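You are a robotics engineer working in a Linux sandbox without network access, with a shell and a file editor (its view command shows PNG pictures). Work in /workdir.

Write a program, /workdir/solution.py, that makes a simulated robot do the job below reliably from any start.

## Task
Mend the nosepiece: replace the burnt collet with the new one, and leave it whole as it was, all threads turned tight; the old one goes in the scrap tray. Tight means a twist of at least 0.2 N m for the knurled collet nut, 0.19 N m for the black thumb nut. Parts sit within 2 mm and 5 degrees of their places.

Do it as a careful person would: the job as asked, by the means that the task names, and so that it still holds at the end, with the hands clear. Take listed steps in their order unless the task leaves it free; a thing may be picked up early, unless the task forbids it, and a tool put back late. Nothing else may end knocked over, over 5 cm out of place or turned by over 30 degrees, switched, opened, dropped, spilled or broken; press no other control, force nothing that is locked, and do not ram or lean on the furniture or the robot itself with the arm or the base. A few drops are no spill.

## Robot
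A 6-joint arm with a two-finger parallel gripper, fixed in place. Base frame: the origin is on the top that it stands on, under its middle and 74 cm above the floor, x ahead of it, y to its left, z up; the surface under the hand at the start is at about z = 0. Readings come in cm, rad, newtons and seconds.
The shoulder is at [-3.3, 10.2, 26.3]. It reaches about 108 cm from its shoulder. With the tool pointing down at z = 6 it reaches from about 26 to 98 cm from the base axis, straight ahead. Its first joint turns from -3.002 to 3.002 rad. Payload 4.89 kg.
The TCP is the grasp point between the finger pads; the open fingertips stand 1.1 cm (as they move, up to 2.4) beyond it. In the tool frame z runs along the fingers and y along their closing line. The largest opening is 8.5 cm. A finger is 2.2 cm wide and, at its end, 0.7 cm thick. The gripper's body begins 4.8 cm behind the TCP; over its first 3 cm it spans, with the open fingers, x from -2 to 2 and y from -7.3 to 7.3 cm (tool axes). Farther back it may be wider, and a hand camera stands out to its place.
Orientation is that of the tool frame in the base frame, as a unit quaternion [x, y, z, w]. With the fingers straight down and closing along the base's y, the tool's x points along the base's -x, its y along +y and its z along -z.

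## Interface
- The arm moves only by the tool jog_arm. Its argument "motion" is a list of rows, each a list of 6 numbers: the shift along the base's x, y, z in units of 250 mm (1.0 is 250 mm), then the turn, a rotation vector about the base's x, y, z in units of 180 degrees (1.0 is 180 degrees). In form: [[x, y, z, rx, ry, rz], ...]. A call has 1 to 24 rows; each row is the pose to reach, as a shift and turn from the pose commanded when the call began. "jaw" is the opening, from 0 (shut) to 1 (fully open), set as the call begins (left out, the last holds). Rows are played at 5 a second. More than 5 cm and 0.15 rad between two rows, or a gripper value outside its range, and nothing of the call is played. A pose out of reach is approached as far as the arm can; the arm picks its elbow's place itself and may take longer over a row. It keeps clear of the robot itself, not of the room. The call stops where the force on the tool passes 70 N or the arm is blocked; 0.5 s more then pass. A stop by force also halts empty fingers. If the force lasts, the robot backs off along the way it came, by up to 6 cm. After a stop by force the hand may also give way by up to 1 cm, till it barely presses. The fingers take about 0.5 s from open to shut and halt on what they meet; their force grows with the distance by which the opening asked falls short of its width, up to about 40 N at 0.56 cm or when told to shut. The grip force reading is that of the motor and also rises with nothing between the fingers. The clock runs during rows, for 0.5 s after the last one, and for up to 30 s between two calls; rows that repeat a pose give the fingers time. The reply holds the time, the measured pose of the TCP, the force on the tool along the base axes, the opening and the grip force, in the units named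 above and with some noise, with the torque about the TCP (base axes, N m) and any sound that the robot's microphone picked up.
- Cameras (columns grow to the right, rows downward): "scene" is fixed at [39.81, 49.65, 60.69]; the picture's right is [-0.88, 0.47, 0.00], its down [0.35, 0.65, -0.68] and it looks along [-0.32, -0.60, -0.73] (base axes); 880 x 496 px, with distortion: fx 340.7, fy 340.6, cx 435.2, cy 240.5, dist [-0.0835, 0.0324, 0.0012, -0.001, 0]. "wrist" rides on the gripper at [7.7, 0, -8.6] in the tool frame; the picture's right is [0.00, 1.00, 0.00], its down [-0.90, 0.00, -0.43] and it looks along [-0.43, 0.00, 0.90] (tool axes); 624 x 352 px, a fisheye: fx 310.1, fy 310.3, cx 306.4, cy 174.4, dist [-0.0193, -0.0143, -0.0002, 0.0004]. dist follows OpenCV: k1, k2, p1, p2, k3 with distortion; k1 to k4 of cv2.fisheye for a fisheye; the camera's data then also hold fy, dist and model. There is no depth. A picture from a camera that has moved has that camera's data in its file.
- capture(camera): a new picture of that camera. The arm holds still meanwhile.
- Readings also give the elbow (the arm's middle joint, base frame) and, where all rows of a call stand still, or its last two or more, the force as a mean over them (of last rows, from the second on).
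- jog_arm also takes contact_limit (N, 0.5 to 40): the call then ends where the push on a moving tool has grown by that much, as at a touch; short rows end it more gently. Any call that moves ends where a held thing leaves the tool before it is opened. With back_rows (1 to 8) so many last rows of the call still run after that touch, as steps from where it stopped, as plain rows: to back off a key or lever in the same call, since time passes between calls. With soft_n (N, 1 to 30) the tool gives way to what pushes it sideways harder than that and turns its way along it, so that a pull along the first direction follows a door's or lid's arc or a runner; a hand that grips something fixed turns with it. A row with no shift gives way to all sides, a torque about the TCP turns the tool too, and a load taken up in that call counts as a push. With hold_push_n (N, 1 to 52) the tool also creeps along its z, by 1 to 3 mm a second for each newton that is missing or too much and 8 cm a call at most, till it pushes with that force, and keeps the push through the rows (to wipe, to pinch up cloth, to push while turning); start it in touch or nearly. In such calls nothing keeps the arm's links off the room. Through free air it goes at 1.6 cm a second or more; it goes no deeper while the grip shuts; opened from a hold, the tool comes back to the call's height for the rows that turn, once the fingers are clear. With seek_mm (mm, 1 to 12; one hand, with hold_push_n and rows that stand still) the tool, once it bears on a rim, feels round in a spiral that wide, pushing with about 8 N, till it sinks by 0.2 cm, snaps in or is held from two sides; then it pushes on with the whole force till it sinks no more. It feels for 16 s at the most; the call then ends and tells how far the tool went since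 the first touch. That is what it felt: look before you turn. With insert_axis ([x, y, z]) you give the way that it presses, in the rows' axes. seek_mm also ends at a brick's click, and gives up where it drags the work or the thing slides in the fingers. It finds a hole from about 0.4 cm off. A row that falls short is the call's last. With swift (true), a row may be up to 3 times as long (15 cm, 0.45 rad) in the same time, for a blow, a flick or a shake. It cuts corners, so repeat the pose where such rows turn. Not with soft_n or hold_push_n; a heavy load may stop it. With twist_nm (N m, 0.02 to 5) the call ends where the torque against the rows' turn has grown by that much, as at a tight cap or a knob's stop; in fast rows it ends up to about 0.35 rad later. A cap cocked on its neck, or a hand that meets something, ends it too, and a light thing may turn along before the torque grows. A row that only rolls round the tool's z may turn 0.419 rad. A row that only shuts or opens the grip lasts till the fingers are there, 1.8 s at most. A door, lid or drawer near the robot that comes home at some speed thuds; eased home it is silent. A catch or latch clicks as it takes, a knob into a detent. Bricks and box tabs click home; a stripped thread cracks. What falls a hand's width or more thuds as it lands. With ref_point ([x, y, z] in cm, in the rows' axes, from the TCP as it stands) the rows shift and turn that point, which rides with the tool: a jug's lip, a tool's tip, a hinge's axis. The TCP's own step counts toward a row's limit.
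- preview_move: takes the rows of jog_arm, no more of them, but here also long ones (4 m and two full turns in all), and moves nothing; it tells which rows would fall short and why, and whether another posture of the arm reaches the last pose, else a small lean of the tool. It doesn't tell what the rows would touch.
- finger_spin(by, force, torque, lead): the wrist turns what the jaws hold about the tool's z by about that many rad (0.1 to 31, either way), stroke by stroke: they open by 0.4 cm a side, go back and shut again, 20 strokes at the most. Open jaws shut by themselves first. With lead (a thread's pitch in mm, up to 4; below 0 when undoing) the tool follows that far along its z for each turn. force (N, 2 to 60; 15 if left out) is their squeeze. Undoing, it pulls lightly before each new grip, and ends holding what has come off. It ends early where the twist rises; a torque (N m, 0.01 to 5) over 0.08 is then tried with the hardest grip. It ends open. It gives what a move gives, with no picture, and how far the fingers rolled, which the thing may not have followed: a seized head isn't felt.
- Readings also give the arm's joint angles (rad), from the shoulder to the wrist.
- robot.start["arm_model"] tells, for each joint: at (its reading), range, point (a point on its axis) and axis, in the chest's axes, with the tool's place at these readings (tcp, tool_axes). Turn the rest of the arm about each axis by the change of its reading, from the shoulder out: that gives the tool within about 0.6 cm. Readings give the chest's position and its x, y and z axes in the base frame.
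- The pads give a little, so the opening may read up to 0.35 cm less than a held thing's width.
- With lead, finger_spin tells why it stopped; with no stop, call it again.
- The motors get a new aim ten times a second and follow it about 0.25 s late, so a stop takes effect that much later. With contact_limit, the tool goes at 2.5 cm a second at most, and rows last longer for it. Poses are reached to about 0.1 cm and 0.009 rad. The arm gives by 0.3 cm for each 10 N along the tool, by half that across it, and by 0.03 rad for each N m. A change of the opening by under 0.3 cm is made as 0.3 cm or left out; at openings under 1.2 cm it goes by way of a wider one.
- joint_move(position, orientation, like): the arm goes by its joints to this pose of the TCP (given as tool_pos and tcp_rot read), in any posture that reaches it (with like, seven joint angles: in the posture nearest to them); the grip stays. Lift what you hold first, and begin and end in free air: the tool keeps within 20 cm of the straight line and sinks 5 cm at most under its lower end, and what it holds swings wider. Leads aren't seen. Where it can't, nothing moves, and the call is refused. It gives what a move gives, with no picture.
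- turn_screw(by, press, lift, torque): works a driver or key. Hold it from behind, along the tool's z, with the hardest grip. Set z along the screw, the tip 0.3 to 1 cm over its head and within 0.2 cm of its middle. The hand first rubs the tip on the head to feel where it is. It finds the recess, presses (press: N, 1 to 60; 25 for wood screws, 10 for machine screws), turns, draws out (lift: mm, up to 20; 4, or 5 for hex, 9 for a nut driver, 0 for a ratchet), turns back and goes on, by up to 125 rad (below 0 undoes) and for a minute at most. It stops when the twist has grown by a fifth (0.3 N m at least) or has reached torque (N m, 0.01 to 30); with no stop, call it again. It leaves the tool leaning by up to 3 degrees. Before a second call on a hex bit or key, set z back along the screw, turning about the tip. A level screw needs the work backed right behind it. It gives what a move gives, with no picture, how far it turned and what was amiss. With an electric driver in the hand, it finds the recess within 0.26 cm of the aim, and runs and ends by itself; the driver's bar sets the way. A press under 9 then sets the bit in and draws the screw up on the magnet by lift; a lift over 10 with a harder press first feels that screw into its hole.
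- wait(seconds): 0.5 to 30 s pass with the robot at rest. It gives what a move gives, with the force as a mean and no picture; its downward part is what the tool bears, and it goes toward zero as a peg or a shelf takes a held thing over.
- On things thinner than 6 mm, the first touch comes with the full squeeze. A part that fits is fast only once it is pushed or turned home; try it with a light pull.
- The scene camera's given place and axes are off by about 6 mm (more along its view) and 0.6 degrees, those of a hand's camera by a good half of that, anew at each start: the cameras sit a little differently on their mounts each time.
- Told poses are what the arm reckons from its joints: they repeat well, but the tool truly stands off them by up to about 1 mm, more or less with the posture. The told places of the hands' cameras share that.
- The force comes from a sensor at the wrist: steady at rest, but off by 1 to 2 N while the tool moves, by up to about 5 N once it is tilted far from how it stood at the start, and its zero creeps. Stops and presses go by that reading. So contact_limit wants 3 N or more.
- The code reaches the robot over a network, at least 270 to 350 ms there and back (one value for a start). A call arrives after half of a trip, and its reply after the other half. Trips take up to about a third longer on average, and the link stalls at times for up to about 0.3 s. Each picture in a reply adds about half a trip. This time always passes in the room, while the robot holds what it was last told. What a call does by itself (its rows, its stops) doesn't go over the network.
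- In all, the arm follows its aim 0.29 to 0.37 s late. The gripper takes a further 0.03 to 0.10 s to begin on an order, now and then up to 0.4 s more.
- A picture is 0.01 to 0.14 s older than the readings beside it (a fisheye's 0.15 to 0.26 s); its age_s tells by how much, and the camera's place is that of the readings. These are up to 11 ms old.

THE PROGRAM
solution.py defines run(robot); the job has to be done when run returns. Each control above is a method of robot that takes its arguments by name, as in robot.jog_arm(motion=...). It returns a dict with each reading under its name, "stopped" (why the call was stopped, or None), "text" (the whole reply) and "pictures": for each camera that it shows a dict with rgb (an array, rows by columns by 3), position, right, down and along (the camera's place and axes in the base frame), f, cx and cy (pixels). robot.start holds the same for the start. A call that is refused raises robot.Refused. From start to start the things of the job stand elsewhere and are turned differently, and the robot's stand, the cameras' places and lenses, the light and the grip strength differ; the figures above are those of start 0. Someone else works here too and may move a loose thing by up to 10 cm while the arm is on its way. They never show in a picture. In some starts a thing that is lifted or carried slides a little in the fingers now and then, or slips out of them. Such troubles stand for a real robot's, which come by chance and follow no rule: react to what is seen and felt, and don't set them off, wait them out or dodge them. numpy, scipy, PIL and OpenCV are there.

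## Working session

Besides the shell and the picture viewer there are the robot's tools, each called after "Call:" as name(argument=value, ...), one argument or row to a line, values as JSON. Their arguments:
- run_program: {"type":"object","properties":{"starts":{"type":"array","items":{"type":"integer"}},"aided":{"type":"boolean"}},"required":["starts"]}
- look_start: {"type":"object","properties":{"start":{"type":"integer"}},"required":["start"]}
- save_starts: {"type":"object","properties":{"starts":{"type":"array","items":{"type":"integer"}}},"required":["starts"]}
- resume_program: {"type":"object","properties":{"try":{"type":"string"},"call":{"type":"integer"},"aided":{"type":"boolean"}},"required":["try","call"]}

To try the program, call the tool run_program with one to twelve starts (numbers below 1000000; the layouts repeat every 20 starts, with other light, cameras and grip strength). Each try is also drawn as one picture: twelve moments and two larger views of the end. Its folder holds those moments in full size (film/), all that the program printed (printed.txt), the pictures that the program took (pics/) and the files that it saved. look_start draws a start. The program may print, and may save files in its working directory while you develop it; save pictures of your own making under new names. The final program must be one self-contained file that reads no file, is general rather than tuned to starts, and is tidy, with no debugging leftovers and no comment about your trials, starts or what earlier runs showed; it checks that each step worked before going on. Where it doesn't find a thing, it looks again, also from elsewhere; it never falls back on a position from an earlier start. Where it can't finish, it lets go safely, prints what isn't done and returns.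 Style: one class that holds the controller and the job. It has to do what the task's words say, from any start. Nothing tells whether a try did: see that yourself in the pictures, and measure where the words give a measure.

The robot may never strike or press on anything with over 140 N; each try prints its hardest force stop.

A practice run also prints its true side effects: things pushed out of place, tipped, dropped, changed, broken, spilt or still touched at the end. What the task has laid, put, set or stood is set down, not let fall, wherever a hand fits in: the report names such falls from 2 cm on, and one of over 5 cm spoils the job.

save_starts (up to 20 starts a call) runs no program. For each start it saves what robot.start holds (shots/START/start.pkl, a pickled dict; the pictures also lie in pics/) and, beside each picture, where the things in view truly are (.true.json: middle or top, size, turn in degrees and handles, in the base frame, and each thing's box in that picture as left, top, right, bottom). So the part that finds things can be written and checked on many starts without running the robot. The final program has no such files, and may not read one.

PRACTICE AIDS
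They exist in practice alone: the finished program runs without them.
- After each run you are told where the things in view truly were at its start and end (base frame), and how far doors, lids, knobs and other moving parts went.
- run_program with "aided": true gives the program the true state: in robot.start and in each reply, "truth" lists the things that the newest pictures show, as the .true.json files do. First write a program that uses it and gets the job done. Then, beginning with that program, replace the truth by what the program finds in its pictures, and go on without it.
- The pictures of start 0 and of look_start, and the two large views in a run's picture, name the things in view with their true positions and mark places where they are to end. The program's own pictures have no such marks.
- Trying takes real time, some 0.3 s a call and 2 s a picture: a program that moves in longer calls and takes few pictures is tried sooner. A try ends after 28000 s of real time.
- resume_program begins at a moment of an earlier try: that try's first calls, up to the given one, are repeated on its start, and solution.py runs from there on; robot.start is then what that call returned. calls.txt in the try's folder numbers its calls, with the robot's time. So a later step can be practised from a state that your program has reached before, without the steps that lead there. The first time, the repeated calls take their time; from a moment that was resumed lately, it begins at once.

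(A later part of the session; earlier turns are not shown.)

```bash
cd /workdir && sed -n 450,891p src/c_job.py
```

```text
        spot = middle_of(thing.shape, pose)
        height, span = (9.0, 6.0) if thing.turns is ROUND_TURNS else (14.0, 12.0)
        views = [self.view(shot) for shot in self.circle_round(spot, height + pose[2, 3] * 0.7, 2.0)]
        poses = [pose] + self.near_seat(thing, spot, span) + self.rough_poses(thing, views, spot, span)[:36]
        score, found = self.identify(thing, views, poses)
        if score < thing.least:
            return False
        self.note(thing, found)
        if thing.turns is not FLAT:
            offset = found[:3, 3] - self.seat(thing)[:3, 3]
            thing.mounted = norm(offset[:2]) < 0.35 and -0.3 < offset[2] < 1.2 and tilt_of(found) < 0.1
        return True

    def locate(self, thing):
        """Find a thing: where it was last, else wherever wider views from several places suggest."""
        if thing.pose is not None:
            pose, thing.last, thing.pose = thing.pose, thing.pose[:3, 3], None
            if self.inspect(thing, pose):
                return
        places = moved(self.stand, [[0, -3, 0], [0, -22, 0], [-22, -12, 0], [22, -12, 0], [-20, 10, 0], [20, 10, 0]])
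        for place in places if thing.last is None else [thing.last, *places]:
            views = [self.view(shot) for shot in self.circle_round(place, 20.0, 2.0)]
            if any(self.inspect(thing, pose) for pose in self.sightings(thing, views, place, 32)[:3]):
                return
        raise RuntimeError(f"the {thing.name} is nowhere to be seen")

    def still_there(self, thing):
        """Whether the thing is at its noted pose, as far as a picture from where the hand is can tell."""
        view, screen = self.look(), joined(self.things(thing))
        if len(visible_edges(view, thing.shape, thing.pose, screen)[0]) < 25:
            return True
        pose = adjust([view], thing.shape, thing.pose, (0.3, 0.3, 0, 0, 0, 0.05), (7, 4, 2), screen=screen)[0]
        shift = norm(middle_of(thing.shape, pose) - middle_of(thing.shape, thing.pose))
        return shift < 0.3 and agreement([view], thing.shape, pose, thing.paint, screen) > 0.7 * thing.least

    def measure_slide(self):
        """See how far the held part has slid down between the fingers, and note its new grip."""
        part, pose = self.held, self.tool @ self.grip
        starts = [raised(pose, -slide) for slide in np.arange(0, 2.0, 0.25)]
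        score, seen = best_fit([self.look()], part.shape, part.paint, starts, (0.08, 0.08, 0.08, 0, 0, 0))
        slide = pose[2, 3] - seen[2, 3]
        if score < GOOD_FIT or slide < 0.25:
            return 0.0
        self.grip = inv(self.tool) @ raised(pose, -slide)
        return slide

    # ------------------------------------------------------------ picking up and setting down

    def ways_to_grip(self, part):
        """Tool orientations for a loose part, each with its width and a line that the pads should cover."""
        def over(width, band):
            return width, moved(part.pose, np.outer(np.linspace(*band, 15), UP))

        axis, middle = part.pose[:3, 2], middle_of(part.shape, part.pose)
        if abs(axis[2]) > 0.95:
            grips = [(unit(np.cross(axis, heading(yaw))), *over(*part.waist)) for yaw in all_round(24)[:12]]
        else:
            grips = [(rotation(axis * roll) @ unit(np.cross(UP, axis)), *over(*ring))
                     for ring in (part.waist, *part.collars) for roll in (0, -0.3, 0.3)]
            grips.append((axis, part.shape.corners[:, 2].max(), middle + np.outer(np.linspace(-0.4, 0.4, 15), UP)))
        if part is self.foot:
            grips.append((part.pose[:3, 1], *over(part.width, part.band)))
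        for closing, width, line in grips:
            plumb = unit(closing * closing[2] - UP)
            aligned = np.arctan2(np.cross(plumb, -axis) @ closing, plumb @ -axis)
            for lean in {aligned if abs(aligned) < np.pi / 4 else 0.0, *np.radians([-45, -15, 0, 15, 45])}:
                pointing = rotation(closing * lean) @ plumb
                if angle_between(pointing, -UP) < LEAN_LIMIT:
                    for side in (closing, -closing):
                        yield np.c_[np.cross(side, pointing), side, pointing], width, line

    def grasps(self, part):
        """Tool poses and widths that would hold a loose part, each with its merit; best is to get it upright."""
        deepest = np.mean(part.band) - part.pinch
        for turn, width, line in self.ways_to_grip(part):
            tip, pads = tip_length(width), np.vstack(finger_blocks(width)[::4])
            rough = frame(line.mean(0) - tip * turn[:, 2], turn)
            if not self.can_take(rough):
                continue
            pitch, upward = pitch_of(inv(rough) @ part.pose), upward_of(inv(rough) @ part.pose)
            merit = 0.1 * turn[2, 0] - abs(turn[2, 1]) - 2 * pitch - (width != part.width)
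            merit -= 0.03 * abs(self.wrist_at(rough))
            for short, aside in block((0, -0.9, 0), (1.35, 0.9, 0), 0.16)[::2, :2]:
                tool = rough @ frame([aside, 0, deepest - short])
                grip, under = inv(tool) @ part.pose, moved(inv(tool), line)
                cover = np.mean((abs(under[:, 0]) < 1.05) & (under[:, 2] < tip - 0.08)) * norm(line[-1] - line[0])
                drop = max(0.0, (moved(grip, part.shape.corners) @ upward).min() + 0.1 - (pads @ upward).min())
                on_shoulder = width == part.waist[0] and moved(inv(grip), pads)[:, 2].min() < part.shoulder
                if cover > 0.45 and drop < 0.5 and not on_shoulder:
                    yield merit + 0.8 * min(cover, 1.0) - 0.3 * (short + abs(aside) + drop), tool, width

    def plan_grasp(self, part):
        """The best grasp that touches nothing else and hasn't missed before."""
        tight, roomy = self.terrain(0.15, part), self.terrain(1.0, part)
        best = (-np.inf, None, None)
        for merit, tool, width in sorted(self.grasps(part), key=lambda grasp: -grasp[0]):
            if merit < best[0]:
                break
            swept = block((-1.1, -width / 2, tip_length(width) - 0.8), (1.1, width / 2, tip_length(width)), 0.35)
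            points = np.vstack([swept, hand_points(width + 1.1)])
            touching = self.intrusion(tight, tool, points, 0.1)
            merit -= 4 * np.log1p(10 * touching) + 0.1 * np.log1p(min(self.intrusion(roomy, tool, points, 0.1), 1e4))
            merit -= 2 * sum(norm(tool[:3, 3] - miss[:3, 3]) < 1.5 and abs(tool[:3, 1] @ miss[:3, 1]) > 0.9
                             and tool[:3, 2] @ miss[:3, 2] > 0.9 for miss in part.misses)
            if touching < 20 and merit > best[0]:
                best = merit, tool, width
        if best[1] is None:
            self.shun(middle_of(part.shape, part.pose), TALL)
            part.pose = None
            raise InterruptedError(f"what looks like the {part.name} lies where it can't be gripped")
        return best[1:]

    def pick(self, part):
        """Take up a loose part where it was just seen; what lies next to it may have been shoved aside."""
        for other in (self.tray, self.holder):
            if other.pose is not None and self.is_near(part, other.shape, other.pose, 1.5):
                self.inspect(other, other.pose)
        tool, width = self.plan_grasp(part)
        part.misses.append(tool)
        self.set_opening(width + 1.1)
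        above = self.clear_above(tool)
        self.travel(above)
        self.settle(above)
        if not self.still_there(part):
            raise InterruptedError(f"the {part.name} has moved")
        if self.feel(tool[2, 3] - self.tool[2, 3], 5, step=0.5):
            raise InterruptedError(f"the hand met something on its way to the {part.name}")
        self.settle(tool)
        if not self.still_there(part):
            raise InterruptedError(f"the {part.name} has moved")
        grip = inv(self.tool) @ part.pose
        grip[1, 3] = (inv(tool) @ part.pose)[1, 3]
        self.close_on(part, width)
        self.hold(part, grip)
        part.misses.clear()
        self.feel(1.5, 20, step=0.5)

    def resting_tool(self, spot, terrain):
        """A tool pose that rests the held part on a spot and keeps clear of the terrain, or None.

        A part that is laid on its side gets room at its top end for the grasp that will stand it up.
        """
        part, points, tools = self.held, hand_points(self.held_width + 1.1), []
        level = rotation(swing(upward_of(self.grip), -UP))
        for yaw in all_round(24) + bearing(self.stand[:3, 0]):
            pose = resting(part.shape, attitude(yaw) @ level @ self.grip[:3, :3], spot)
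            tool = pose @ inv(self.grip)
            tool = raised(tool, max(0.0, spot[2] - moved(tool, finger_blocks(self.held_width)[0])[:, 2].min()))
            needed, top = [tool], pose[:3, 2]
            if abs(top[2]) < 0.5 and part is not self.burnt:
                turn = attitude(bearing(top) + np.pi, np.cross(UP, top) * np.pi / 4)
                needed.append(frame(spot + 3 * UP + 2 * top, turn))
            if self.can_take(tool) and all(within_reach(need) and not self.intrusion(terrain, need, points, -0.3)
                                           for need in needed):
                tools.append(tool)
        return min(tools, key=lambda tool: abs(self.wrist_at(tool)), default=None)

    def free_spots(self):
        """Spots beside and before the stand with room for the held part.

        First come those nearest to the hand or, if that is over the stand, to the part's berth.
        """
        terrain, here = self.terrain(1.0), (self.tool @ self.grip)[:3, 3] * [1, 1, 0]
        aim = moved(self.stand, self.held.berth) if norm(here - self.stand[:3, 3]) < 7 else here
        room = cv2.distanceTransform((terrain == 0).astype(np.uint8), cv2.DIST_L2, 3) * MAP_CELL
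        spots = moved(self.stand, block((-22, -28, 0), (22, 0, 0), 1.001)[::2]) * [1, 1, 0]
        spots = spots[(self.at(self.inland, spots) > 8) & (norm(spots, axis=1) < EASY_REACH)]
        for gap in (0.9,) if pitch_of(self.grip) < 0.12 else (4.0, 2.5, 0.9):
            for spot in spots[np.argsort(norm(spots - aim, axis=1))]:
                tool = self.resting_tool(spot, terrain) if self.at(room, spot) > gap else None
                if tool is not None and self.at(room, moved(tool @ self.grip, self.held.shape.corners)).min() > gap:
                    yield spot, tool

    def looks_bare(self, spot):
        """Whether a picture shows none of the loose things' colours round a spot under the held part."""
        view, held = self.look(), (self.held.shape, self.tool @ self.grip)
        patch = ground_grid(spot, 8, 0.4).reshape(-1, 3)
        near = norm(patch[:, None, :2] - moved(held[1], held[0].edges[:, :3])[:, :2], axis=2).min(1) < 1.8
        patch = patch[near & (self.at(self.terrain(1.0), patch) == 0)]
        pixels = project(view, patch[~hidden(joined([held, *self.things()]), patch, view.pose[:3, 3])])
        return sum(sample(paint_map(view, paint), pixels).sum() for paint in ("black", "copper", "brass", "red")) < 12

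    def set_down(self, tool, allowance=0.7):
        """Lower the held part till it stands; let go if that is near enough to a tool pose, and tell whether it is."""
        tool = raised(tool, self.measure_slide())
        if not self.feel(tool[2, 3] + 1.0 - self.tool[2, 3], 5, step=0.5):
            self.feel(-1.8, 4, step=0.3)
        arrived = self.tool[2, 3] < tool[2, 3] + allowance
        if arrived:
            self.release()
        self.move(self.clear_above(raised(tool, 3.0)))
        return arrived

    def park(self, part):
        """Set the held part down on a bare piece of the bench."""
        for attempt in range(7):
            spot, tool = next(self.free_spots(), (None, None))
            if spot is None:
                break
            self.travel(self.clear_above(tool))
            if (attempt > 2 or self.looks_bare(spot)) and self.set_down(tool, 0.7 * (attempt + 1)):
                return
            self.shun(spot, 0.05)
        raise RuntimeError(f"there is no room to set the {part.name} down")

    # ------------------------------------------------------------ work at the stand

    def axial_grip(self, part):
        """The part's pose in the tool frame when it is gripped upright on its axis."""
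        return frame(UP * (tip_length(part.width) + part.pinch), POINTING_DOWN)

    def regrip(self, nut, wrist):
        """Open, wind the wrist to an angle over the nut's axis, and close again."""
        self.set_opening(nut.width + 1.0)
        self.roll(self.wrist - wrist)
        seated = (self.seat(nut) @ inv(self.axial_grip(nut)))[:3, 3]
        self.move(frame([*seated[:2], max(self.tool[2, 3], seated[2] - 0.2)], attitude(yaw_and_lean(self.tool)[0])))
        self.rest_force, rest_torque = self.force, self.state["wrist_torque"][2]
        self.close_on(nut, nut.width)
        return rest_torque

    def comes_free(self):
        """Try the gripped nut with a light pull; the hand stays up if it follows."""
        pull = 0.3 + 0.03 * np.clip(self.force - self.rest_force, -5, 10)
        self.shift(pull)
        if self.force - self.rest_force > -2.5:
            return True
        self.shift(-0.3)
        return False

    def take_off(self, part):
        """Grip a part on the stand, undo its thread if it has one, and lift it clear."""
        tool = frame([*self.seat(part)[:2, 3], part.pose[2, 3]], self.stand[:3, :3]) @ inv(self.axial_grip(part))
        if abs(self.wrist_at(tool)) > np.pi / 2:
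            tool = tool @ frame(turn=UP * np.pi)
        self.move(self.clear_above(self.tool))
        self.set_opening(part.width + 1.1)
        self.travel(self.clear_above(tool))
        self.settle(self.clear_above(tool))
        if self.feel(tool[2, 3] - self.tool[2, 3], 6, step=0.5):
            part.mounted = False
            raise InterruptedError(f"the hand met something on its way to the {part.name}")
        self.settle(tool)
        if part.lead:
            for _ in range(10):
                self.regrip(part, WRIST_LIMIT)
                self.roll(self.wrist + WRIST_LIMIT, part.lead)
                if self.comes_free():
                    break
            self.hold(part, self.axial_grip(part))
        else:
            grip = inv(self.tool) @ part.pose
            self.close_on(part, part.width)
            self.hold(part, grip)
        part.mounted = False
        if self.feel(part.rim + 0.6 - (self.tool @ self.grip)[2, 3], 20, step=0.4):
            self.release()
            raise InterruptedError(f"the {part.name} did not come off")

    def take(self, part):
        if not self.held:
            (self.take_off if part.mounted else self.pick)(part)

    def take_upright(self, part):
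        """Get a part into the fingers, upright; one that lies or stands on its head is turned first."""
        for _ in range(7):
            self.take(part)
            if pitch_of(self.grip) < 0.12 and self.held_width > part.width - 0.5:
                return
            self.park(part)
            self.locate(part)
        raise RuntimeError(f"the {part.name} could not be set upright")

    def over_seat(self, part, nudge, height):
        """The tool pose that holds the part upright over its seat, its underside at a height."""
        level, seat = rotation(swing(self.grip[:3, 2], -UP)), self.seat(part)
        spot = np.r_[seat[:2, 3], height] + nudge
        if part.lead:
            turns = [self.upright_tool(spot, -WRIST_LIMIT)[:3, :3] @ level]
        else:
            yaw = bearing(seat[:3, 0]) - bearing(POINTING_DOWN @ level @ self.grip[:3, 0]) * (part is self.foot)
            turns = [attitude(yaw + half) @ level for half in (0, np.pi)]
        tools = [frame(spot, turn @ self.grip[:3, :3]) @ inv(self.grip) for turn in turns]
        return min(tools, key=lambda tool: abs(self.wrist_at(tool)))

    def gauge_grip(self, part):
        """Touch the held part on the stand's rim to tell how far it stands out of the fingers."""
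        tool = self.over_seat(part, NUDGES[0], part.rim + 0.8)
        self.move(frame(0.75 * tool[:3, 1]) @ tool)
        if self.feel(-1.5, 4):
            self.grip = raised(self.grip, (self.tool @ self.grip)[2, 3] - part.rim)
        self.move(raised(self.tool, 0.8))

    def lower_onto_seat(self, part):
        """Lower the held part onto the stand, trying spots round its seat; yields each time that it goes in."""
        self.travel(self.clear_above(self.over_seat(part, NUDGES[0], part.rim + 1.5)))
        for attempt, nudge in enumerate(NUDGES):
            if attempt % 4 == 0 and self.measure_slide():
                self.gauge_grip(part)
            self.settle(self.over_seat(part, nudge, part.rim + 0.45))
            self.rest_force = self.force
            for limit in (5, 8):
                self.feel(part.seat[2] - 0.5 - (self.tool @ self.grip)[2, 3], limit)
                height = (self.tool @ self.grip)[2, 3]
                if height < part.caught or height > part.rim - 0.4:
                    break
            if height < part.caught:
                yield
            self.feel(part.rim + 0.45 - (self.tool @ self.grip)[2, 3], 25, step=0.4)
        self.park(part)
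        raise InterruptedError(f"the {part.name} would not go on")

    def is_seated(self, part):
        return not self.held and norm(part.pose[:3, 3] - self.seat(part)[:3, 3]) < 0.2 and tilt_of(part.pose) < 0.05

    def check_seated(self, part):
        self.move(self.clear_above(self.tool))
        part.pose = self.seat(part)
        self.locate(part)
        if not self.is_seated(part):
            raise InterruptedError(f"the {part.name} does not sit in its place")

    def start_thread(self, nut):
        """Press the held nut on lightly and give it a first turn about the thread; tells whether it caught."""
        self.shift(-0.15)
        axis, start = frame(self.seat(nut)[:3, 3]), self.tool
        angles = -np.arange(0.13, WRIST_LIMIT - self.wrist, 0.13)
        poses = [axis @ frame(UP * angle * nut.lead / (2 * np.pi), UP * angle) @ inv(axis) @ start for angle in angles]
        if self.follow(poses + poses[-1:] * 2, twist_nm=0.15):
            return not self.comes_free()
        self.move(start)
        return False

    def tighten(self, nut):
        """Turn a snug nut on in small steps; gives the greatest twist that it took over three of them."""
        rest_torque, twists = self.regrip(nut, 0.0), [0.0, 0.0]
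        while len(twists) < 30 and np.mean(twists[-2:]) < TORQUE_AIM:
            self.roll(-0.04)
            twists.append(self.state["wrist_torque"][2] - rest_torque)
        return np.convolve(twists, np.ones(3) / 3).max()

    # ------------------------------------------------------------ the job

    def set_aside(self, part):
        """Get a part off the stand and onto the bench."""
        if self.held or self.is_near(part, STAND, self.stand, 0.8):
            self.take(part)
            self.park(part)

    def in_tray(self, part):
        return (abs(moved(inv(self.tray.pose), middle_of(part.shape, part.pose))) < [6.0, 4.5, 2.8]).all()

    def scrap(self, part):
        """Set a part down in the scrap tray, unless it is there."""
        self.locate(self.tray)
        if not self.held and self.in_tray(part):
            return
        self.take(part)
        terrain, spots = self.terrain(0.3), [(x, y, 0.4) for y in (0, -2, 2) for x in (0, -3.5, 3.5)]
        tools = (self.resting_tool(spot, terrain) for spot in moved(self.tray.pose, spots))
        tool = next((tool for tool in tools if tool is not None), None)
        if tool is None:
            self.park(part)
            raise InterruptedError(f"the {part.name} has to be gripped anew")
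        self.travel(self.clear_above(raised(tool, 8.0)))
        if not (self.still_there(self.tray) and self.set_down(tool)):
            raise InterruptedError("the scrap tray has moved")
        self.locate(part)
        if not self.in_tray(part):
            raise InterruptedError(f"the {part.name} is not in the tray")

    def put_on(self, part):
        """Put the collet or the foot in its place, unless it is there."""
        if not self.is_seated(part):
            self.take_upright(part)
            next(self.lower_onto_seat(part))
            self.shift(-0.2)
            self.shift(0.2)
            self.release()
            self.check_seated(part)

    def screw_on(self, nut):
        """Start a nut on its thread, run it down and turn it tight."""
        self.take_upright(nut)
        next(True for _ in self.lower_onto_seat(nut) if self.start_thread(nut))
        self.release()
        self.shift((nut.pose @ inv(self.axial_grip(nut)))[2, 3] - self.tool[2, 3])
        torque = 0.0
        for _ in range(12):
            self.regrip(nut, -WRIST_LIMIT)
            if not self.roll(self.wrist - WRIST_LIMIT, nut.lead, twist_nm=0.12):
                torque = max(torque, self.tighten(nut))
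                if torque > TORQUE_SURE:
                    break
        self.set_opening(nut.width + 1.1)
        self.check_seated(nut)
        if torque < TORQUE_LEAST:
            raise RuntimeError(f"the {nut.name} could not be turned tight")

    def handle(self, part, step):
        """Do a step with a part, looking for it and beginning again where something goes wrong."""
        for _ in range(20):
            try:
                if not (self.held or part.mounted):
                    self.locate(part)
                return step(part)
            except InterruptedError as trouble:
                print(f"Trying again: {trouble}.")
        raise RuntimeError(f"the {part.name} could not be handled")

    def let_go(self):
        """Set down what is held, on a bare spot or else right below, and take the hand clear."""
        with suppress(*self.troubles):
            if self.held:
                self.park(self.held)
        with suppress(*self.troubles):
            if self.held:
                self.feel(-self.tool[2, 3], 4, step=0.5)
                self.release()
        with suppress(*self.troubles):
            self.feel(max(0.1, 25 - self.tool[2, 3]), 20, step=2.0)

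    def run(self):
        steps = [(f"take the {part.name} off", part, self.set_aside) for part in self.assembly[:-1]]
        steps += [("put the burnt collet in the scrap tray", self.burnt, self.scrap),
                  ("put the new collet in", self.new, self.put_on),
                  ("screw the collet nut on", self.collet_nut, self.screw_on),
                  ("put the foot on", self.foot, self.put_on)]
        steps += [(f"screw the {nut.name} on", nut, self.screw_on) for nut in self.thumb_nuts]
        steps += [("see that the burnt collet is still in the tray", self.burnt, self.scrap)]
        try:
            self.survey()
            while steps:
                self.handle(*steps[0][1:])
                print(f"Done: {steps.pop(0)[0]}.")
        except self.troubles as trouble:
            print(f"Stopped: {trouble}. Not done: {'; '.join(step[0] for step in steps)}.")
        self.let_go()


def run(robot):
    Mender(robot).run()
```

```bash
cd /workdir && cat src/a_geometry.py
```

```text
"""Replace the burnt collet of a stud gun's nosepiece.

Things are found by fitting their shapes to the edges in the hand camera's pictures.
Lengths are in cm and angles in rad. A pose is a 4x4 matrix in the base frame.
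"""
from contextlib import suppress
from types import SimpleNamespace

import cv2
import numpy as np
from numpy.linalg import inv, norm
from scipy.spatial.transform import Rotation

UP = np.array([0.0, 0.0, 1.0])
POINTING_DOWN = np.diag([-1.0, 1.0, -1.0])
SHOULDER = np.array([6.0, 0.0, 26.3])
FULL_OPENING = 8.5
EASY_REACH = 93.0
WRIST_LIMIT = 2.8
LEAN_LIMIT = np.radians(54)
SURVEY_HEIGHT = 34.0
MAP_SPAN, MAP_CELL = 45.0, 0.1
TALL = 12.0
GOOD_FIT = 0.4
TORQUE_AIM, TORQUE_SURE, TORQUE_LEAST = 0.35, 0.28, 0.23

# Colours as hue (degrees), its tolerance and the least saturation, in log-chroma.
HUES = {"bench": (-133, 26, 0.10), "teal": (180, 24, 0.07), "red": (5, 14, 0.45),
        "copper": (34, 22, 0.14), "brass": (76, 24, 0.16)}
BENCH_COLOUR = np.array([0.75, 0.86, 1.0])


# ---------------------------------------------------------------- poses and shapes

def rotation(vector):
    return cv2.Rodrigues(np.asarray(vector, float))[0]


def frame(position=(0, 0, 0), turn=(0, 0, 0)):
    """A pose; turn is a rotation vector or a rotation matrix."""
    pose = np.eye(4)
    pose[:3, :3] = turn if np.ndim(turn) == 2 else rotation(turn)
    pose[:3, 3] = position
    return pose


def raised(pose, height):
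    return frame(UP * height) @ pose


def moved(pose, points):
    return np.asarray(points, float) @ pose[:3, :3].T + pose[:3, 3]


def unit(vectors):
    return vectors / (norm(vectors, axis=-1, keepdims=True) + 1e-12)


def wrapped(angle):
    return (angle + np.pi) % (2 * np.pi) - np.pi


def heading(angle):
    return np.array([np.cos(angle), np.sin(angle), 0.0])


def bearing(vector):
    return np.arctan2(vector[1], vector[0])


def angle_between(a, b):
    return np.arctan2(norm(np.cross(a, b)), a @ b)


def swing(a, b):
    """The rotation vector of the shortest turn from direction a to direction b."""
    return unit(np.cross(a, b)) * angle_between(a, b)


def all_round(count):
    return np.arange(count) * 2 * np.pi / count


def attitude(yaw, lean=(0, 0, 0)):
    """The tool's orientation: pointing down, turned by yaw, then leant by a rotation vector."""
    return rotation(lean) @ rotation(UP * yaw) @ POINTING_DOWN


def yaw_and_lean(pose):
    lean = swing(-UP, pose[:3, 2])
    return bearing(-rotation(-lean) @ pose[:3, 0]), lean


def circle(radius, x=0.0, y=0.0):
    angles = all_round(32 if radius > 0.7 else 20)
    return np.c_[x + radius * np.cos(angles), y + radius * np.sin(angles)]


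def oblong(x0, x1, y0, y1):
    return np.array([[x0, y0], [x1, y0], [x1, y1], [x0, y1]], float)


def chamfered(x, y, cut):
    half = np.array([[x, cut - y], [x, y - cut], [x - cut, y], [cut - x, y]])
    return np.r_[half, -half]


def edge_rows(start, end, face_a, face_b, sharp):
    """Samples along one edge: point, direction, both faces' normals, sharpness."""
    count = max(1, round(norm(end - start) / 0.3))
    return [np.r_[start + (end - start) * (i + 0.5) / count, unit(end - start), face_a, face_b, sharp]
            for i in range(count)]


def solid(outline, z0, z1, taper=1.0, sharp=(True, True)):
    """A convex prism, narrowing by taper towards its top. Rims that aren't sharp show only in outline."""
    middle = outline.mean(0)
    low = np.c_[outline, np.full(len(outline), z0)]
    high = np.c_[middle + (outline - middle) * taper, np.full(len(outline), z1)]
    low_next, high_next = np.roll(low, -1, 0), np.roll(high, -1, 0)
    sides = unit(np.cross(low_next - low, high - low))
    edges = []
    for i, side in enumerate(sides):
        edges += edge_rows(low[i], high[i], sides[i - 1], side, len(outline) < 8)
        edges += edge_rows(low[i], low_next[i], side, -UP, sharp[0])
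        edges += edge_rows(high[i], high_next[i], side, UP, sharp[1])
    planes = np.r_[np.c_[sides, -(sides * low).sum(1)], [[0, 0, -1, z0], [0, 0, 1, -z1]]]
    return np.array(edges), planes, np.r_[low, high]


def mark(outline, z, facing=1):
    """The outline of a hole or a label on a level face."""
    ring = np.c_[outline, np.full(len(outline), z)]
    rows = [edge_rows(a, b, facing * UP, facing * UP, True) for a, b in zip(ring, np.roll(ring, -1, 0))]
    return np.vstack(rows), None, None


def shape_of(*pieces):
    """A shape made of solids and marks."""
    solids = [(planes, corners) for _, planes, corners in pieces if planes is not None]
    return SimpleNamespace(edges=np.vstack([edges for edges, _, _ in pieces]), solids=solids,
                           corners=np.vstack([corners for _, corners in solids]))


def joined(things):
    """One shape from (shape, pose) pairs."""
    pieces = []
    for shape, pose in things:
        edges = shape.edges.copy()
        edges[:, :12] = (edges[:, :12].reshape(-1, 3) @ pose[:3, :3].T).reshape(-1, 12)
        edges[:, :3] += pose[:3, 3]
        pieces.append((edges, None, None))
        pieces += [(edges[:0], planes @ inv(pose), moved(pose, corners)) for planes, corners in shape.solids]
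    return shape_of(*pieces)


def middle_of(shape, pose):
    return moved(pose, (shape.corners.min(0) + shape.corners.max(0)) / 2)


def resting(shape, turn, spot):
    """The pose in which a shape, so turned, stands on a spot with its middle over it."""
    pose = frame(turn=turn)
    offset = np.r_[middle_of(shape, pose)[:2], moved(pose, shape.corners)[:, 2].min()]
    return frame(spot - offset, turn)


def hidden(shape, points, eye):
    """Which of the points the shape's solids hide from the eye."""
    result = np.zeros(len(points), bool)
    for planes, _ in shape.solids:
        slope = (eye - points) @ planes[:, :3].T + 1e-12
        cut = -(points @ planes[:, :3].T + planes[:, 3] + 0.01) / slope
        result |= np.where(slope > 0, cut, 1).min(1) > np.where(slope < 0, cut, 0).max(1).clip(0)
    return result


# The stand's frame lies on the bench under the spindle, x through the legs, the label towards -y.
STAND = shape_of(
    solid(oblong(-7.55, 7.55, -5.74, 5.14), 0, 0.8, sharp=(False, True)),
    mark(oblong(-4.62, 4.62, -5.12, -3.67), 0.81),
    solid(oblong(-2.85, 2.85, -2.73, 2.73), 0.8, 1.8, sharp=(True, False)),
    solid(oblong(-5.77, 5.77, -2.07, 2.07), 1.85, 2.57),
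    solid(circle(1.45), 2.57, 3.4), solid(circle(0.93), 3.4, 5.03), mark(circle(0.52), 5.03),
    *[solid(circle(0.62, x), 2.57, 6.6) for x in (-4.8, 4.8)],
    *[solid(circle(0.33, x), 6.6, 8.23) for x in (-4.8, 4.8)],
    *[solid(circle(0.72, x, y), 0.8, 1.1, sharp=(False, False)) for x in (-6.38, 6.38) for y in (-4.4, 3.8)])
TRAY = shape_of(
    solid(oblong(-5.9, 5.9, -4.5, 4.5), 0, 0.4),
    *[solid(oblong(x, x + 0.3, -4.6, 4.6), 2.5, 3.0) for x in (-6.4, 6.1)],
    *[solid(oblong(-6.1, 6.1, y, y + 0.3), 2.5, 3.0) for y in (-4.85, 4.55)])
TRAY.edges = solid(chamfered(6.06, 4.6, 0.35), 0, 3.0, taper=1.06, sharp=(False, False))[0]
HOLDER = shape_of(solid(oblong(-5.5, 5.5, -2.8, 2.8), 0, 2.2))
COLLET = shape_of(solid(circle(0.46), 0, 1.43), solid(circle(0.85), 1.43, 1.75),
                  solid(circle(0.58), 1.75, 3.9, sharp=(True, False)),
                  solid(circle(0.58), 3.9, 4.0, taper=0.87, sharp=(False, True)), mark(circle(0.22), 4.0))
COLLET_NUT = shape_of(solid(circle(1.49), 0, 1.66, sharp=(True, False)),
                      solid(circle(1.49), 1.66, 1.8, taper=0.91, sharp=(False, True)),
                      mark(circle(0.63), 1.8), mark(circle(0.95), 0, facing=-1))
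THUMB_NUT = shape_of(solid(circle(0.77), 0, 1.08), solid(circle(1.29), 1.08, 2.1, sharp=(True, False)),
                     solid(circle(1.29), 2.1, 2.2, taper=0.92, sharp=(False, True)),
                     mark(circle(0.41), 2.2), mark(circle(0.41), 0, facing=-1))
FOOT = shape_of(solid(oblong(-6, 6, -1.69, 1.69), 0, 0.9), solid(circle(1.28), 0.9, 1.9), mark(circle(0.94), 1.9),
                mark(circle(0.94), 0, facing=-1),
                *[mark(circle(0.52, x), z, facing) for x in (-4.8, 4.8) for z, facing in ((0.9, 1), (0, -1))])


def tip_length(width):
    """How far the fingertips stand beyond the TCP at an opening."""
    return np.interp(width, [0, 1.2, 3.0, 4.5, 6.5, 8.5], [2.45, 2.48, 2.41, 2.24, 1.85, 1.13])


def block(low, high, spacing):
    """Points that fill a box."""
    axes = [np.linspace(a, b, int(abs(b - a) / spacing) + 2) for a, b in zip(low, high)]
    return np.stack(np.meshgrid(*axes), -1).reshape(-1, 3)


def finger_blocks(width):
    """Both fingers' pads and links as blocks of points, in the tool frame."""
    half, tip = width / 2, tip_length(width)
    finger = [block((-1.1, half, tip - 3.75), (1.1, half + 0.75, tip), 0.4),
              block((-0.9, half + 0.7, tip - 4.2), (0.9, half + 1.5, tip - 0.7), 0.8),
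              block((-2, half, -4.2), (2, half + 3.1, tip - 4.2), 1.0),
              block((-2, 0, -9.3), (2, max(6.2, half + 3.1), -4.8), 1.4)]
    return finger + [points * [1, -1, 1] for points in finger]


def hand_points(width):
    """The fingers, the gripper's body, the wrist and the camera as points, in the tool frame."""
    body = [np.c_[circle(4.0 if z > -16 else 5.0)[::2], np.full(16, z)] for z in np.arange(-6.3, -30, -2)]
    return np.vstack([*finger_blocks(width), *body, block((-6, -2, -13), (-4, 2, -8.3), 1.5),
                      block((6.4, -1.4, -11.6), (10.2, 1.4, -7.9), 1.2)])


def arm_joints(tool):
    """Where the wrist's two joints and the forearm's end are with the tool at a pose."""
    wrist = tool[:3, 3] - 24.2 * tool[:3, 2]
    offset = wrist - SHOULDER
    left = heading(bearing(offset) + np.arccos(min(1.0, 13.4 / norm(offset[:2]))))
    knuckle = wrist + 10.0 * unit(np.cross(left, tool[:3, 2]))
    return wrist, knuckle, knuckle - 12.7 * left


def within_reach(tool):
    return 24 < norm(arm_joints(tool)[2] - SHOULDER) < 80.5


def arm_points(tool):
    """The underside of the wrist and of the forearm's end, as points in the base frame."""
    wrist, knuckle, forearm = arm_joints(tool)
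    spine = np.vstack([np.linspace(a, b, 4) for a, b in (
        (wrist, knuckle), (knuckle, forearm), (forearm, forearm + 15 * unit(SHOULDER + 20 * UP - forearm)))])
    skin = np.array([5.5 * heading(angle) - 2 * UP for angle in all_round(6)] + [-5.5 * UP])
    return (spine[:, None] + skin).reshape(-1, 3)
```

```bash
cd /workdir && cat src/b_vision.py; cat dev/x_recover.py; cat dev/build.sh
```

```text
# ---------------------------------------------------------------- vision

def make_view(picture, mount, bench, fingers=()):
    """A picture made ready for fitting.

    mount corrects the camera's told pose, bench is the bench's colour in this camera,
    and fingers are blocks of points that stand in the way.
    """
    left, _, right = np.linalg.svd(np.c_[picture["right"], picture["down"], picture["along"]])
    rgb = picture["rgb"].astype(np.float32)
    view = SimpleNamespace(
        pose=frame(picture["position"], left @ right) @ mount, fisheye=picture["model"] == "fisheye",
        focal=np.array([picture["f"], picture["fy"]]), centre=np.array([picture["cx"], picture["cy"]]),
        dist=picture["dist"], image=cv2.GaussianBlur(np.sqrt(rgb / 255 + 0.02), (0, 0), 0.6),
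        paints={}, glare=ramp(rgb.max(2), 200, 235),
        colour=(cv2.GaussianBlur(rgb, (0, 0), 0.8) + 8) * np.float32(BENCH_COLOUR / bench))
    clear = np.ones(rgb.shape[:2], np.float32)
    if view.fisheye:
        rows, columns = np.indices(clear.shape)
        clear[np.hypot(columns - view.centre[0], rows - view.centre[1]) > 0.49 * clear.shape[1]] = 0
    for points in fingers:
        cv2.fillConvexPoly(clear, cv2.convexHull(project(view, points).round().astype(np.int32)), 0)
    view.clear = cv2.erode(clear, np.ones((5, 5)), borderValue=0)
    return view


def project(view, points):
    local = (points - view.pose[:3, 3]) @ view.pose[:3, :3]
    k = view.dist
    if view.fisheye:
        off = np.hypot(local[..., 0], local[..., 1]) + 1e-12
        angle = np.arctan2(off, local[..., 2])
        a2 = np.minimum(angle, 1.3) ** 2
        flat = local[..., :2] * (angle * (1 + a2 * (k[0] + a2 * (k[1] + a2 * (k[2] + a2 * k[3])))) / off)[..., None]
    else:
        flat = local[..., :2] / np.maximum(local[..., 2:], 1e-3)
        x, y = flat[..., 0], flat[..., 1]
        r2 = np.minimum(x * x + y * y, 4.0)
        gain = 1 + r2 * (k[0] + r2 * (k[1] + r2 * k[4])) + 2 * k[2] * y + 2 * k[3] * x
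        flat = np.stack([x * gain + k[3] * r2, y * gain + k[2] * r2], -1)
    return flat * view.focal + view.centre


def sample(image, pixels):
    """The image's values at the pixels, zero outside it."""
    if pixels.size == 0:
        return np.zeros(pixels.shape[:-1] + image.shape[2:])
    flat = np.clip(pixels, -9, 9999).reshape(-1, pixels.shape[-2], 2).astype(np.float32)
    values = cv2.remap(image, flat, None, cv2.INTER_LINEAR, borderMode=cv2.BORDER_CONSTANT)
    return values.reshape(pixels.shape[:-1] + image.shape[2:])


def ramp(value, zero, one):
    return np.clip((value - zero) / (one - zero), 0, 1)


def paint_map(view, paint):
    """How well each pixel fits a paint, from 0 to 1."""
    if paint not in view.paints:
        red, green, blue = np.log(view.colour).transpose(2, 0, 1)
        saturation, light = np.hypot(red - green, green - blue), view.colour.max(2)
        if paint in HUES:
            hue, tolerance, least = HUES[paint]
            off = np.degrees(abs(wrapped(np.arctan2(green - blue, red - green) - np.radians(hue))))
            match = ramp(off, 1.3 * tolerance, 0.7 * tolerance) * ramp(saturation, 0.7 * least, 1.3 * least)
            if paint in ("copper", "brass"):
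                match = np.maximum(match, view.glare * cv2.dilate(match, np.ones((9, 9))))
        elif paint == "burnt":
            match = ramp(light, 0.45, 0.3)
        elif paint == "white":
            match = ramp(light, 1.2, 1.5)
        elif paint == "black":
            match = np.maximum(ramp(saturation, 0.15, 0.1) * ramp(light, 0.9, 0.7), ramp(light, 0.3, 0.2))
        else:
            match = (1 - sum(paint_map(view, other) for other in ("bench", "teal", "red"))).clip(0)
        view.paints[paint] = (match * view.clear).astype(np.float32)
    return view.paints[paint]


def ground_grid(centre, span, cell, z=0.0):
    steps = np.arange(-round(span / cell), round(span / cell) + 1) * cell
    x, y = np.meshgrid(centre[0] + steps, centre[1] + steps)
    return np.stack([x, y, np.full_like(x, z)], -1)


def bench_colour(picture, mount, centre, span, share):
    """The colour of the bluest share of the ground that a picture shows round a centre."""
    view = make_view(picture, mount, BENCH_COLOUR)
    colours = sample(view.colour, project(view, ground_grid(centre, span, span / 60))).reshape(-1, 3)
    colours = colours[colours.min(1) > 45]
    if len(colours) < 50:
        return BENCH_COLOUR * 150
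    blueness = colours[:, 2] / colours[:, 0]
    return np.median(colours[blueness >= np.quantile(blueness, 1 - share)], 0)


def ground_plan(views, paint, grid):
    """How well all views that show a grid point agree that it has the paint."""
    logs, count = 0, 0
    for view in views:
        pixels = project(view, grid)
        seen = sample(view.clear, pixels)
        logs = logs + seen * np.log(sample(paint_map(view, paint), pixels) + 0.1)
        count = count + seen
    return np.where(count > 0.5, np.exp(logs / np.maximum(count, 0.5)) - 0.1, 0).astype(np.float32)


def guesses(views, shape, paint, turns, grid, weight=1.0, levels=(0.0,)):
    """Rough poses of a shape on a weighted grid, where the views show its paint in its outline; best first."""
    plans, found, cell = {}, [], norm(grid[0, 1] - grid[0, 0])
    for turn in turns:
        pose = resting(shape, turn, np.zeros(3))
        half = int((abs(moved(pose, shape.corners)[:, :2]).max() + 1.2) / cell) + 2
        inside = np.zeros((2 * half + 1,) * 2, np.float32)
        for _, corners in shape.solids:
            outline = (moved(pose, corners)[:, :2] / cell + half).round().astype(np.int32)
            cv2.fillConvexPoly(inside, cv2.convexHull(outline), 1)
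        around = cv2.dilate(inside, np.ones((3, 3)), iterations=max(2, round(0.9 / cell))) - inside
        height = middle_of(shape, pose)[2]
        for level in levels:
            z = round(2 * (level + (2 * height - 0.7 if shape is FOOT else min(height, 1.0)))) / 2
            if z not in plans:
                plans[z] = ground_plan(views, paint, grid + z * UP)
            response = cv2.filter2D(plans[z], -1, inside / inside.sum() - around / around.sum()) * weight
            for _ in range(4):
                _, value, _, (column, row) = cv2.minMaxLoc(response)
                found.append((value, frame([*grid[row, column, :2], level]) @ pose))
                cv2.circle(response, (column, row), half, 0, -1)
    return sorted(found, key=lambda guess: -guess[0])


def visible_edges(view, shape, pose, screen=None):
    """The edge samples of a shape that the view shows: points, pixels, and normals in the picture."""
    rows = shape.edges
    eye = moved(inv(pose), view.pose[:3, 3])
    sight = unit(eye - rows[:, :3])
    front_a, front_b = (sight * rows[:, 6:9]).sum(1), (sight * rows[:, 9:12]).sum(1)
    rows = rows[np.where(rows[:, 12] > 0, np.maximum(front_a, front_b) > 0.08, front_a * front_b < 0)]
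    rows = rows[~hidden(shape, rows[:, :3], eye)]
    points = moved(pose, rows[:, :3])
    pixels = project(view, points)
    along = project(view, moved(pose, rows[:, :3] + 0.05 * rows[:, 3:6])) - pixels
    keep = sample(view.clear, pixels) > 0.9
    if screen is not None:
        keep &= ~hidden(screen, points, view.pose[:3, 3])
    return points[keep], pixels[keep], unit(along[keep] @ [[0, 1], [-1, 0]])


def edge_search(view, pixels, normals, reach):
    """The offset along each normal to the likeliest edge, and the trust in that edge from 0 to 1."""
    steps = np.arange(-reach - 1.0, reach + 1.01, 0.5)
    line = pixels[:, None] + steps[:, None] * normals[:, None]
    beside = normals[:, None, ::-1] * [1, -1]
    before, here, after = (sample(view.image, line + k * beside) for k in (-1, 0, 1))
    profile = (before + here + after) / 3
    across = norm(profile[:, 2:] - profile[:, :-2], axis=2)
    left, peak, right = across[:, :-2], across[:, 1:-1], across[:, 2:]
    slant = norm(after - before, axis=2)[:, 2:-2] / (2 * peak + 1e-6)
    trust = ((peak >= left) & (peak > right)) * ramp(peak, 0.008, 0.035) / (1 + (slant / 0.6) ** 4)
    steps = steps[2:-2]
    best = np.arange(len(pixels)), (trust * np.sqrt(peak) * np.exp(-(steps / reach) ** 2)).argmax(1)
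    shift = 0.25 * (left - right)[best] / np.minimum((left - 2 * peak + right)[best], -1e-6)
    return steps[best[1]] + shift.clip(-0.5, 0.5), trust[best]


def adjust(views, shape, pose, spread, reaches, basis=None, screen=None, mount_spread=(0,) * 6):
    """Fit a shape's pose to the edges in the views; gives the pose and a correction of the camera's mount.

    spread says how far the pose may shift along and turn about the axes of basis,
    mount_spread the same for the camera. Each reach (pixels) makes one round.
    """
    basis = frame(middle_of(shape, pose)) if basis is None else basis
    local, scale, state = inv(basis) @ pose, np.r_[spread, mount_spread], np.zeros(12)
    mount = np.eye(4)
    for reach in reaches:
        slopes, offsets, trusts = [], [], []
        for view in views:
            view = SimpleNamespace(**{**vars(view), "pose": view.pose @ mount})
            points, pixels, normals = visible_edges(view, shape, pose, screen)
            offset, trust = edge_search(view, pixels, normals, reach)
            pull = ((project(view, points + 0.01 * np.eye(3)[:, None]) - pixels) * normals).sum(2).T / 0.01
            slopes.append(np.hstack([sign * vectors @ axes[:3, :3] for sign, axes in ((1, basis), (-1, view.pose))
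                                     for vectors in (pull, np.cross(points - axes[:3, 3], pull))]))
            offsets.append(offset)
            trusts.append(trust)
        slope, offset, trust = np.vstack(slopes) * scale, np.concatenate(offsets), np.concatenate(trusts)
        step = np.zeros(12)
        for width in (0.6, 0.4, 0.3, 0.25):
            weighted = slope.T * (trust / (1 + ((offset - slope @ step) / (width * reach)) ** 2))
            step = np.linalg.solve(weighted @ slope + np.eye(12), weighted @ offset - state)
        state += step
        change = (state * scale).reshape(4, 3)
        pose, mount = basis @ frame(*change[:2]) @ local, frame(*change[2:])
    return pose, mount


def agreement(views, shape, pose, paint=None, screen=None):
    """The share of a shape's edges that the views show in place, with its paint on one side."""
    scores = []
    for view in views:
        _, pixels, normals = visible_edges(view, shape, pose, screen)
        offset, trust = edge_search(view, pixels, normals, 1.5)
        score = trust * np.exp(-(offset / 1.1) ** 2)
        if paint:
            sides = pixels + np.array([-2.5, -1.5, 1.5, 2.5])[:, None, None] * normals
            score *= 0.2 + 0.8 * sample(paint_map(view, paint), sides).max(0)
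        scores.append(score)
    scores = np.concatenate(scores)
    return scores.sum() / (len(scores) + 10)


def best_fit(views, shape, paint, poses, spread, screen=None, possible=lambda pose: True):
    """Refine each of the poses; gives the score and the pose of the best that is possible."""
    def refined(starts, reaches):
        ends = [adjust(views, shape, pose, spread, reaches, screen=screen)[0] for pose in starts]
        fits = [(agreement(views, shape, pose, paint, screen), pose) for pose in ends if possible(pose)]
        return sorted(fits, key=lambda fit: -fit[0])

    finest = refined([pose for _, pose in refined(poses, (8, 5, 3))[:5]], (4, 3, 2, 2))
    return finest[0] if finest else (0.0, None)


def stand_evidence(view, grid):
    """Where, on a grid of 1 cm, a view shows a teal plate with red on it and bench all round, else wide bench."""
    teal, red, bench = (sample(paint_map(view, paint), project(view, grid)) for paint in ("teal", "red", "bench"))
    around = (cv2.blur(bench, (31, 31)) * 31 ** 2 - cv2.blur(bench, (19, 19)) * 19 ** 2) / (31 ** 2 - 19 ** 2)
    plate = cv2.blur(teal, (13, 13)).clip(0, 0.4) * (0.3 + ramp(cv2.blur(red, (9, 9)), 0, 0.04))
    return plate * around ** 2 + 0.04 * cv2.blur(bench, (51, 51))


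import random
class Recover(Dev):
    """practice only: drops one part over and over on its way and gets it upright in the hand again"""
    def drop(self, part):
        self.travel(self.clear_above(self.over_seat(part, NUDGES[0], part.rim + 1.5)))
        b = heading(random.uniform(0, 7))
        d = unit(b) * random.uniform(1.0, 4.5 if "thumb" in part.name else 6) + np.r_[np.random.randn(2) * 0.2, 0]
        self.move(frame(d) @ self.tool); self.held = None
        self.say("  DROP", part.name, moved(inv(self.stand), self.tool[:3, 3]))
        self.set_opening(self.held_width + 0.8)
        part.pose, part.last, part.mounted = None, self.tool[:3, 3], False
    def both(self, part): self.take_upright(part); self.drop(part)
    def run(self):
        self.survey()
        kind = int(open_kind(self))
        part = [self.thumb_nuts[0], self.thumb_nuts[1], self.collet_nut, self.foot, self.new][kind]
        if kind in (2, 3, 4):
            for p in self.thumb_nuts: self.handle(p, self.set_aside)
        if kind in (2, 4): self.handle(self.foot, self.set_aside)
        if kind == 4: self.handle(self.collet_nut, self.set_aside); self.handle(self.burnt, self.scrap)
        n = 0
        try:
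            while self.state["clock"] < 2000:
                self.handle(part, self.both); n += 1
        except self.troubles as t: print("Stopped", t)
        _print(part.name, "drops", n); self.let_go()
def open_kind(m):
    import os
    return 4
KIND = None
def run(robot):
    guarded(Recover(robot).run)
#!/bin/bash
# usage: build.sh [extra python file]; no argument = clean build
cd /workdir; cat src/a_geometry.py src/b_vision.py src/c_job.py > main.py; cp main.py dev/core.py
if [ -z "$1" ]; then cp main.py solution.py; else cat main.py dev/tail.py $1 > solution.py; fi
python3 -m py_compile solution.py && wc -l solution.py
```

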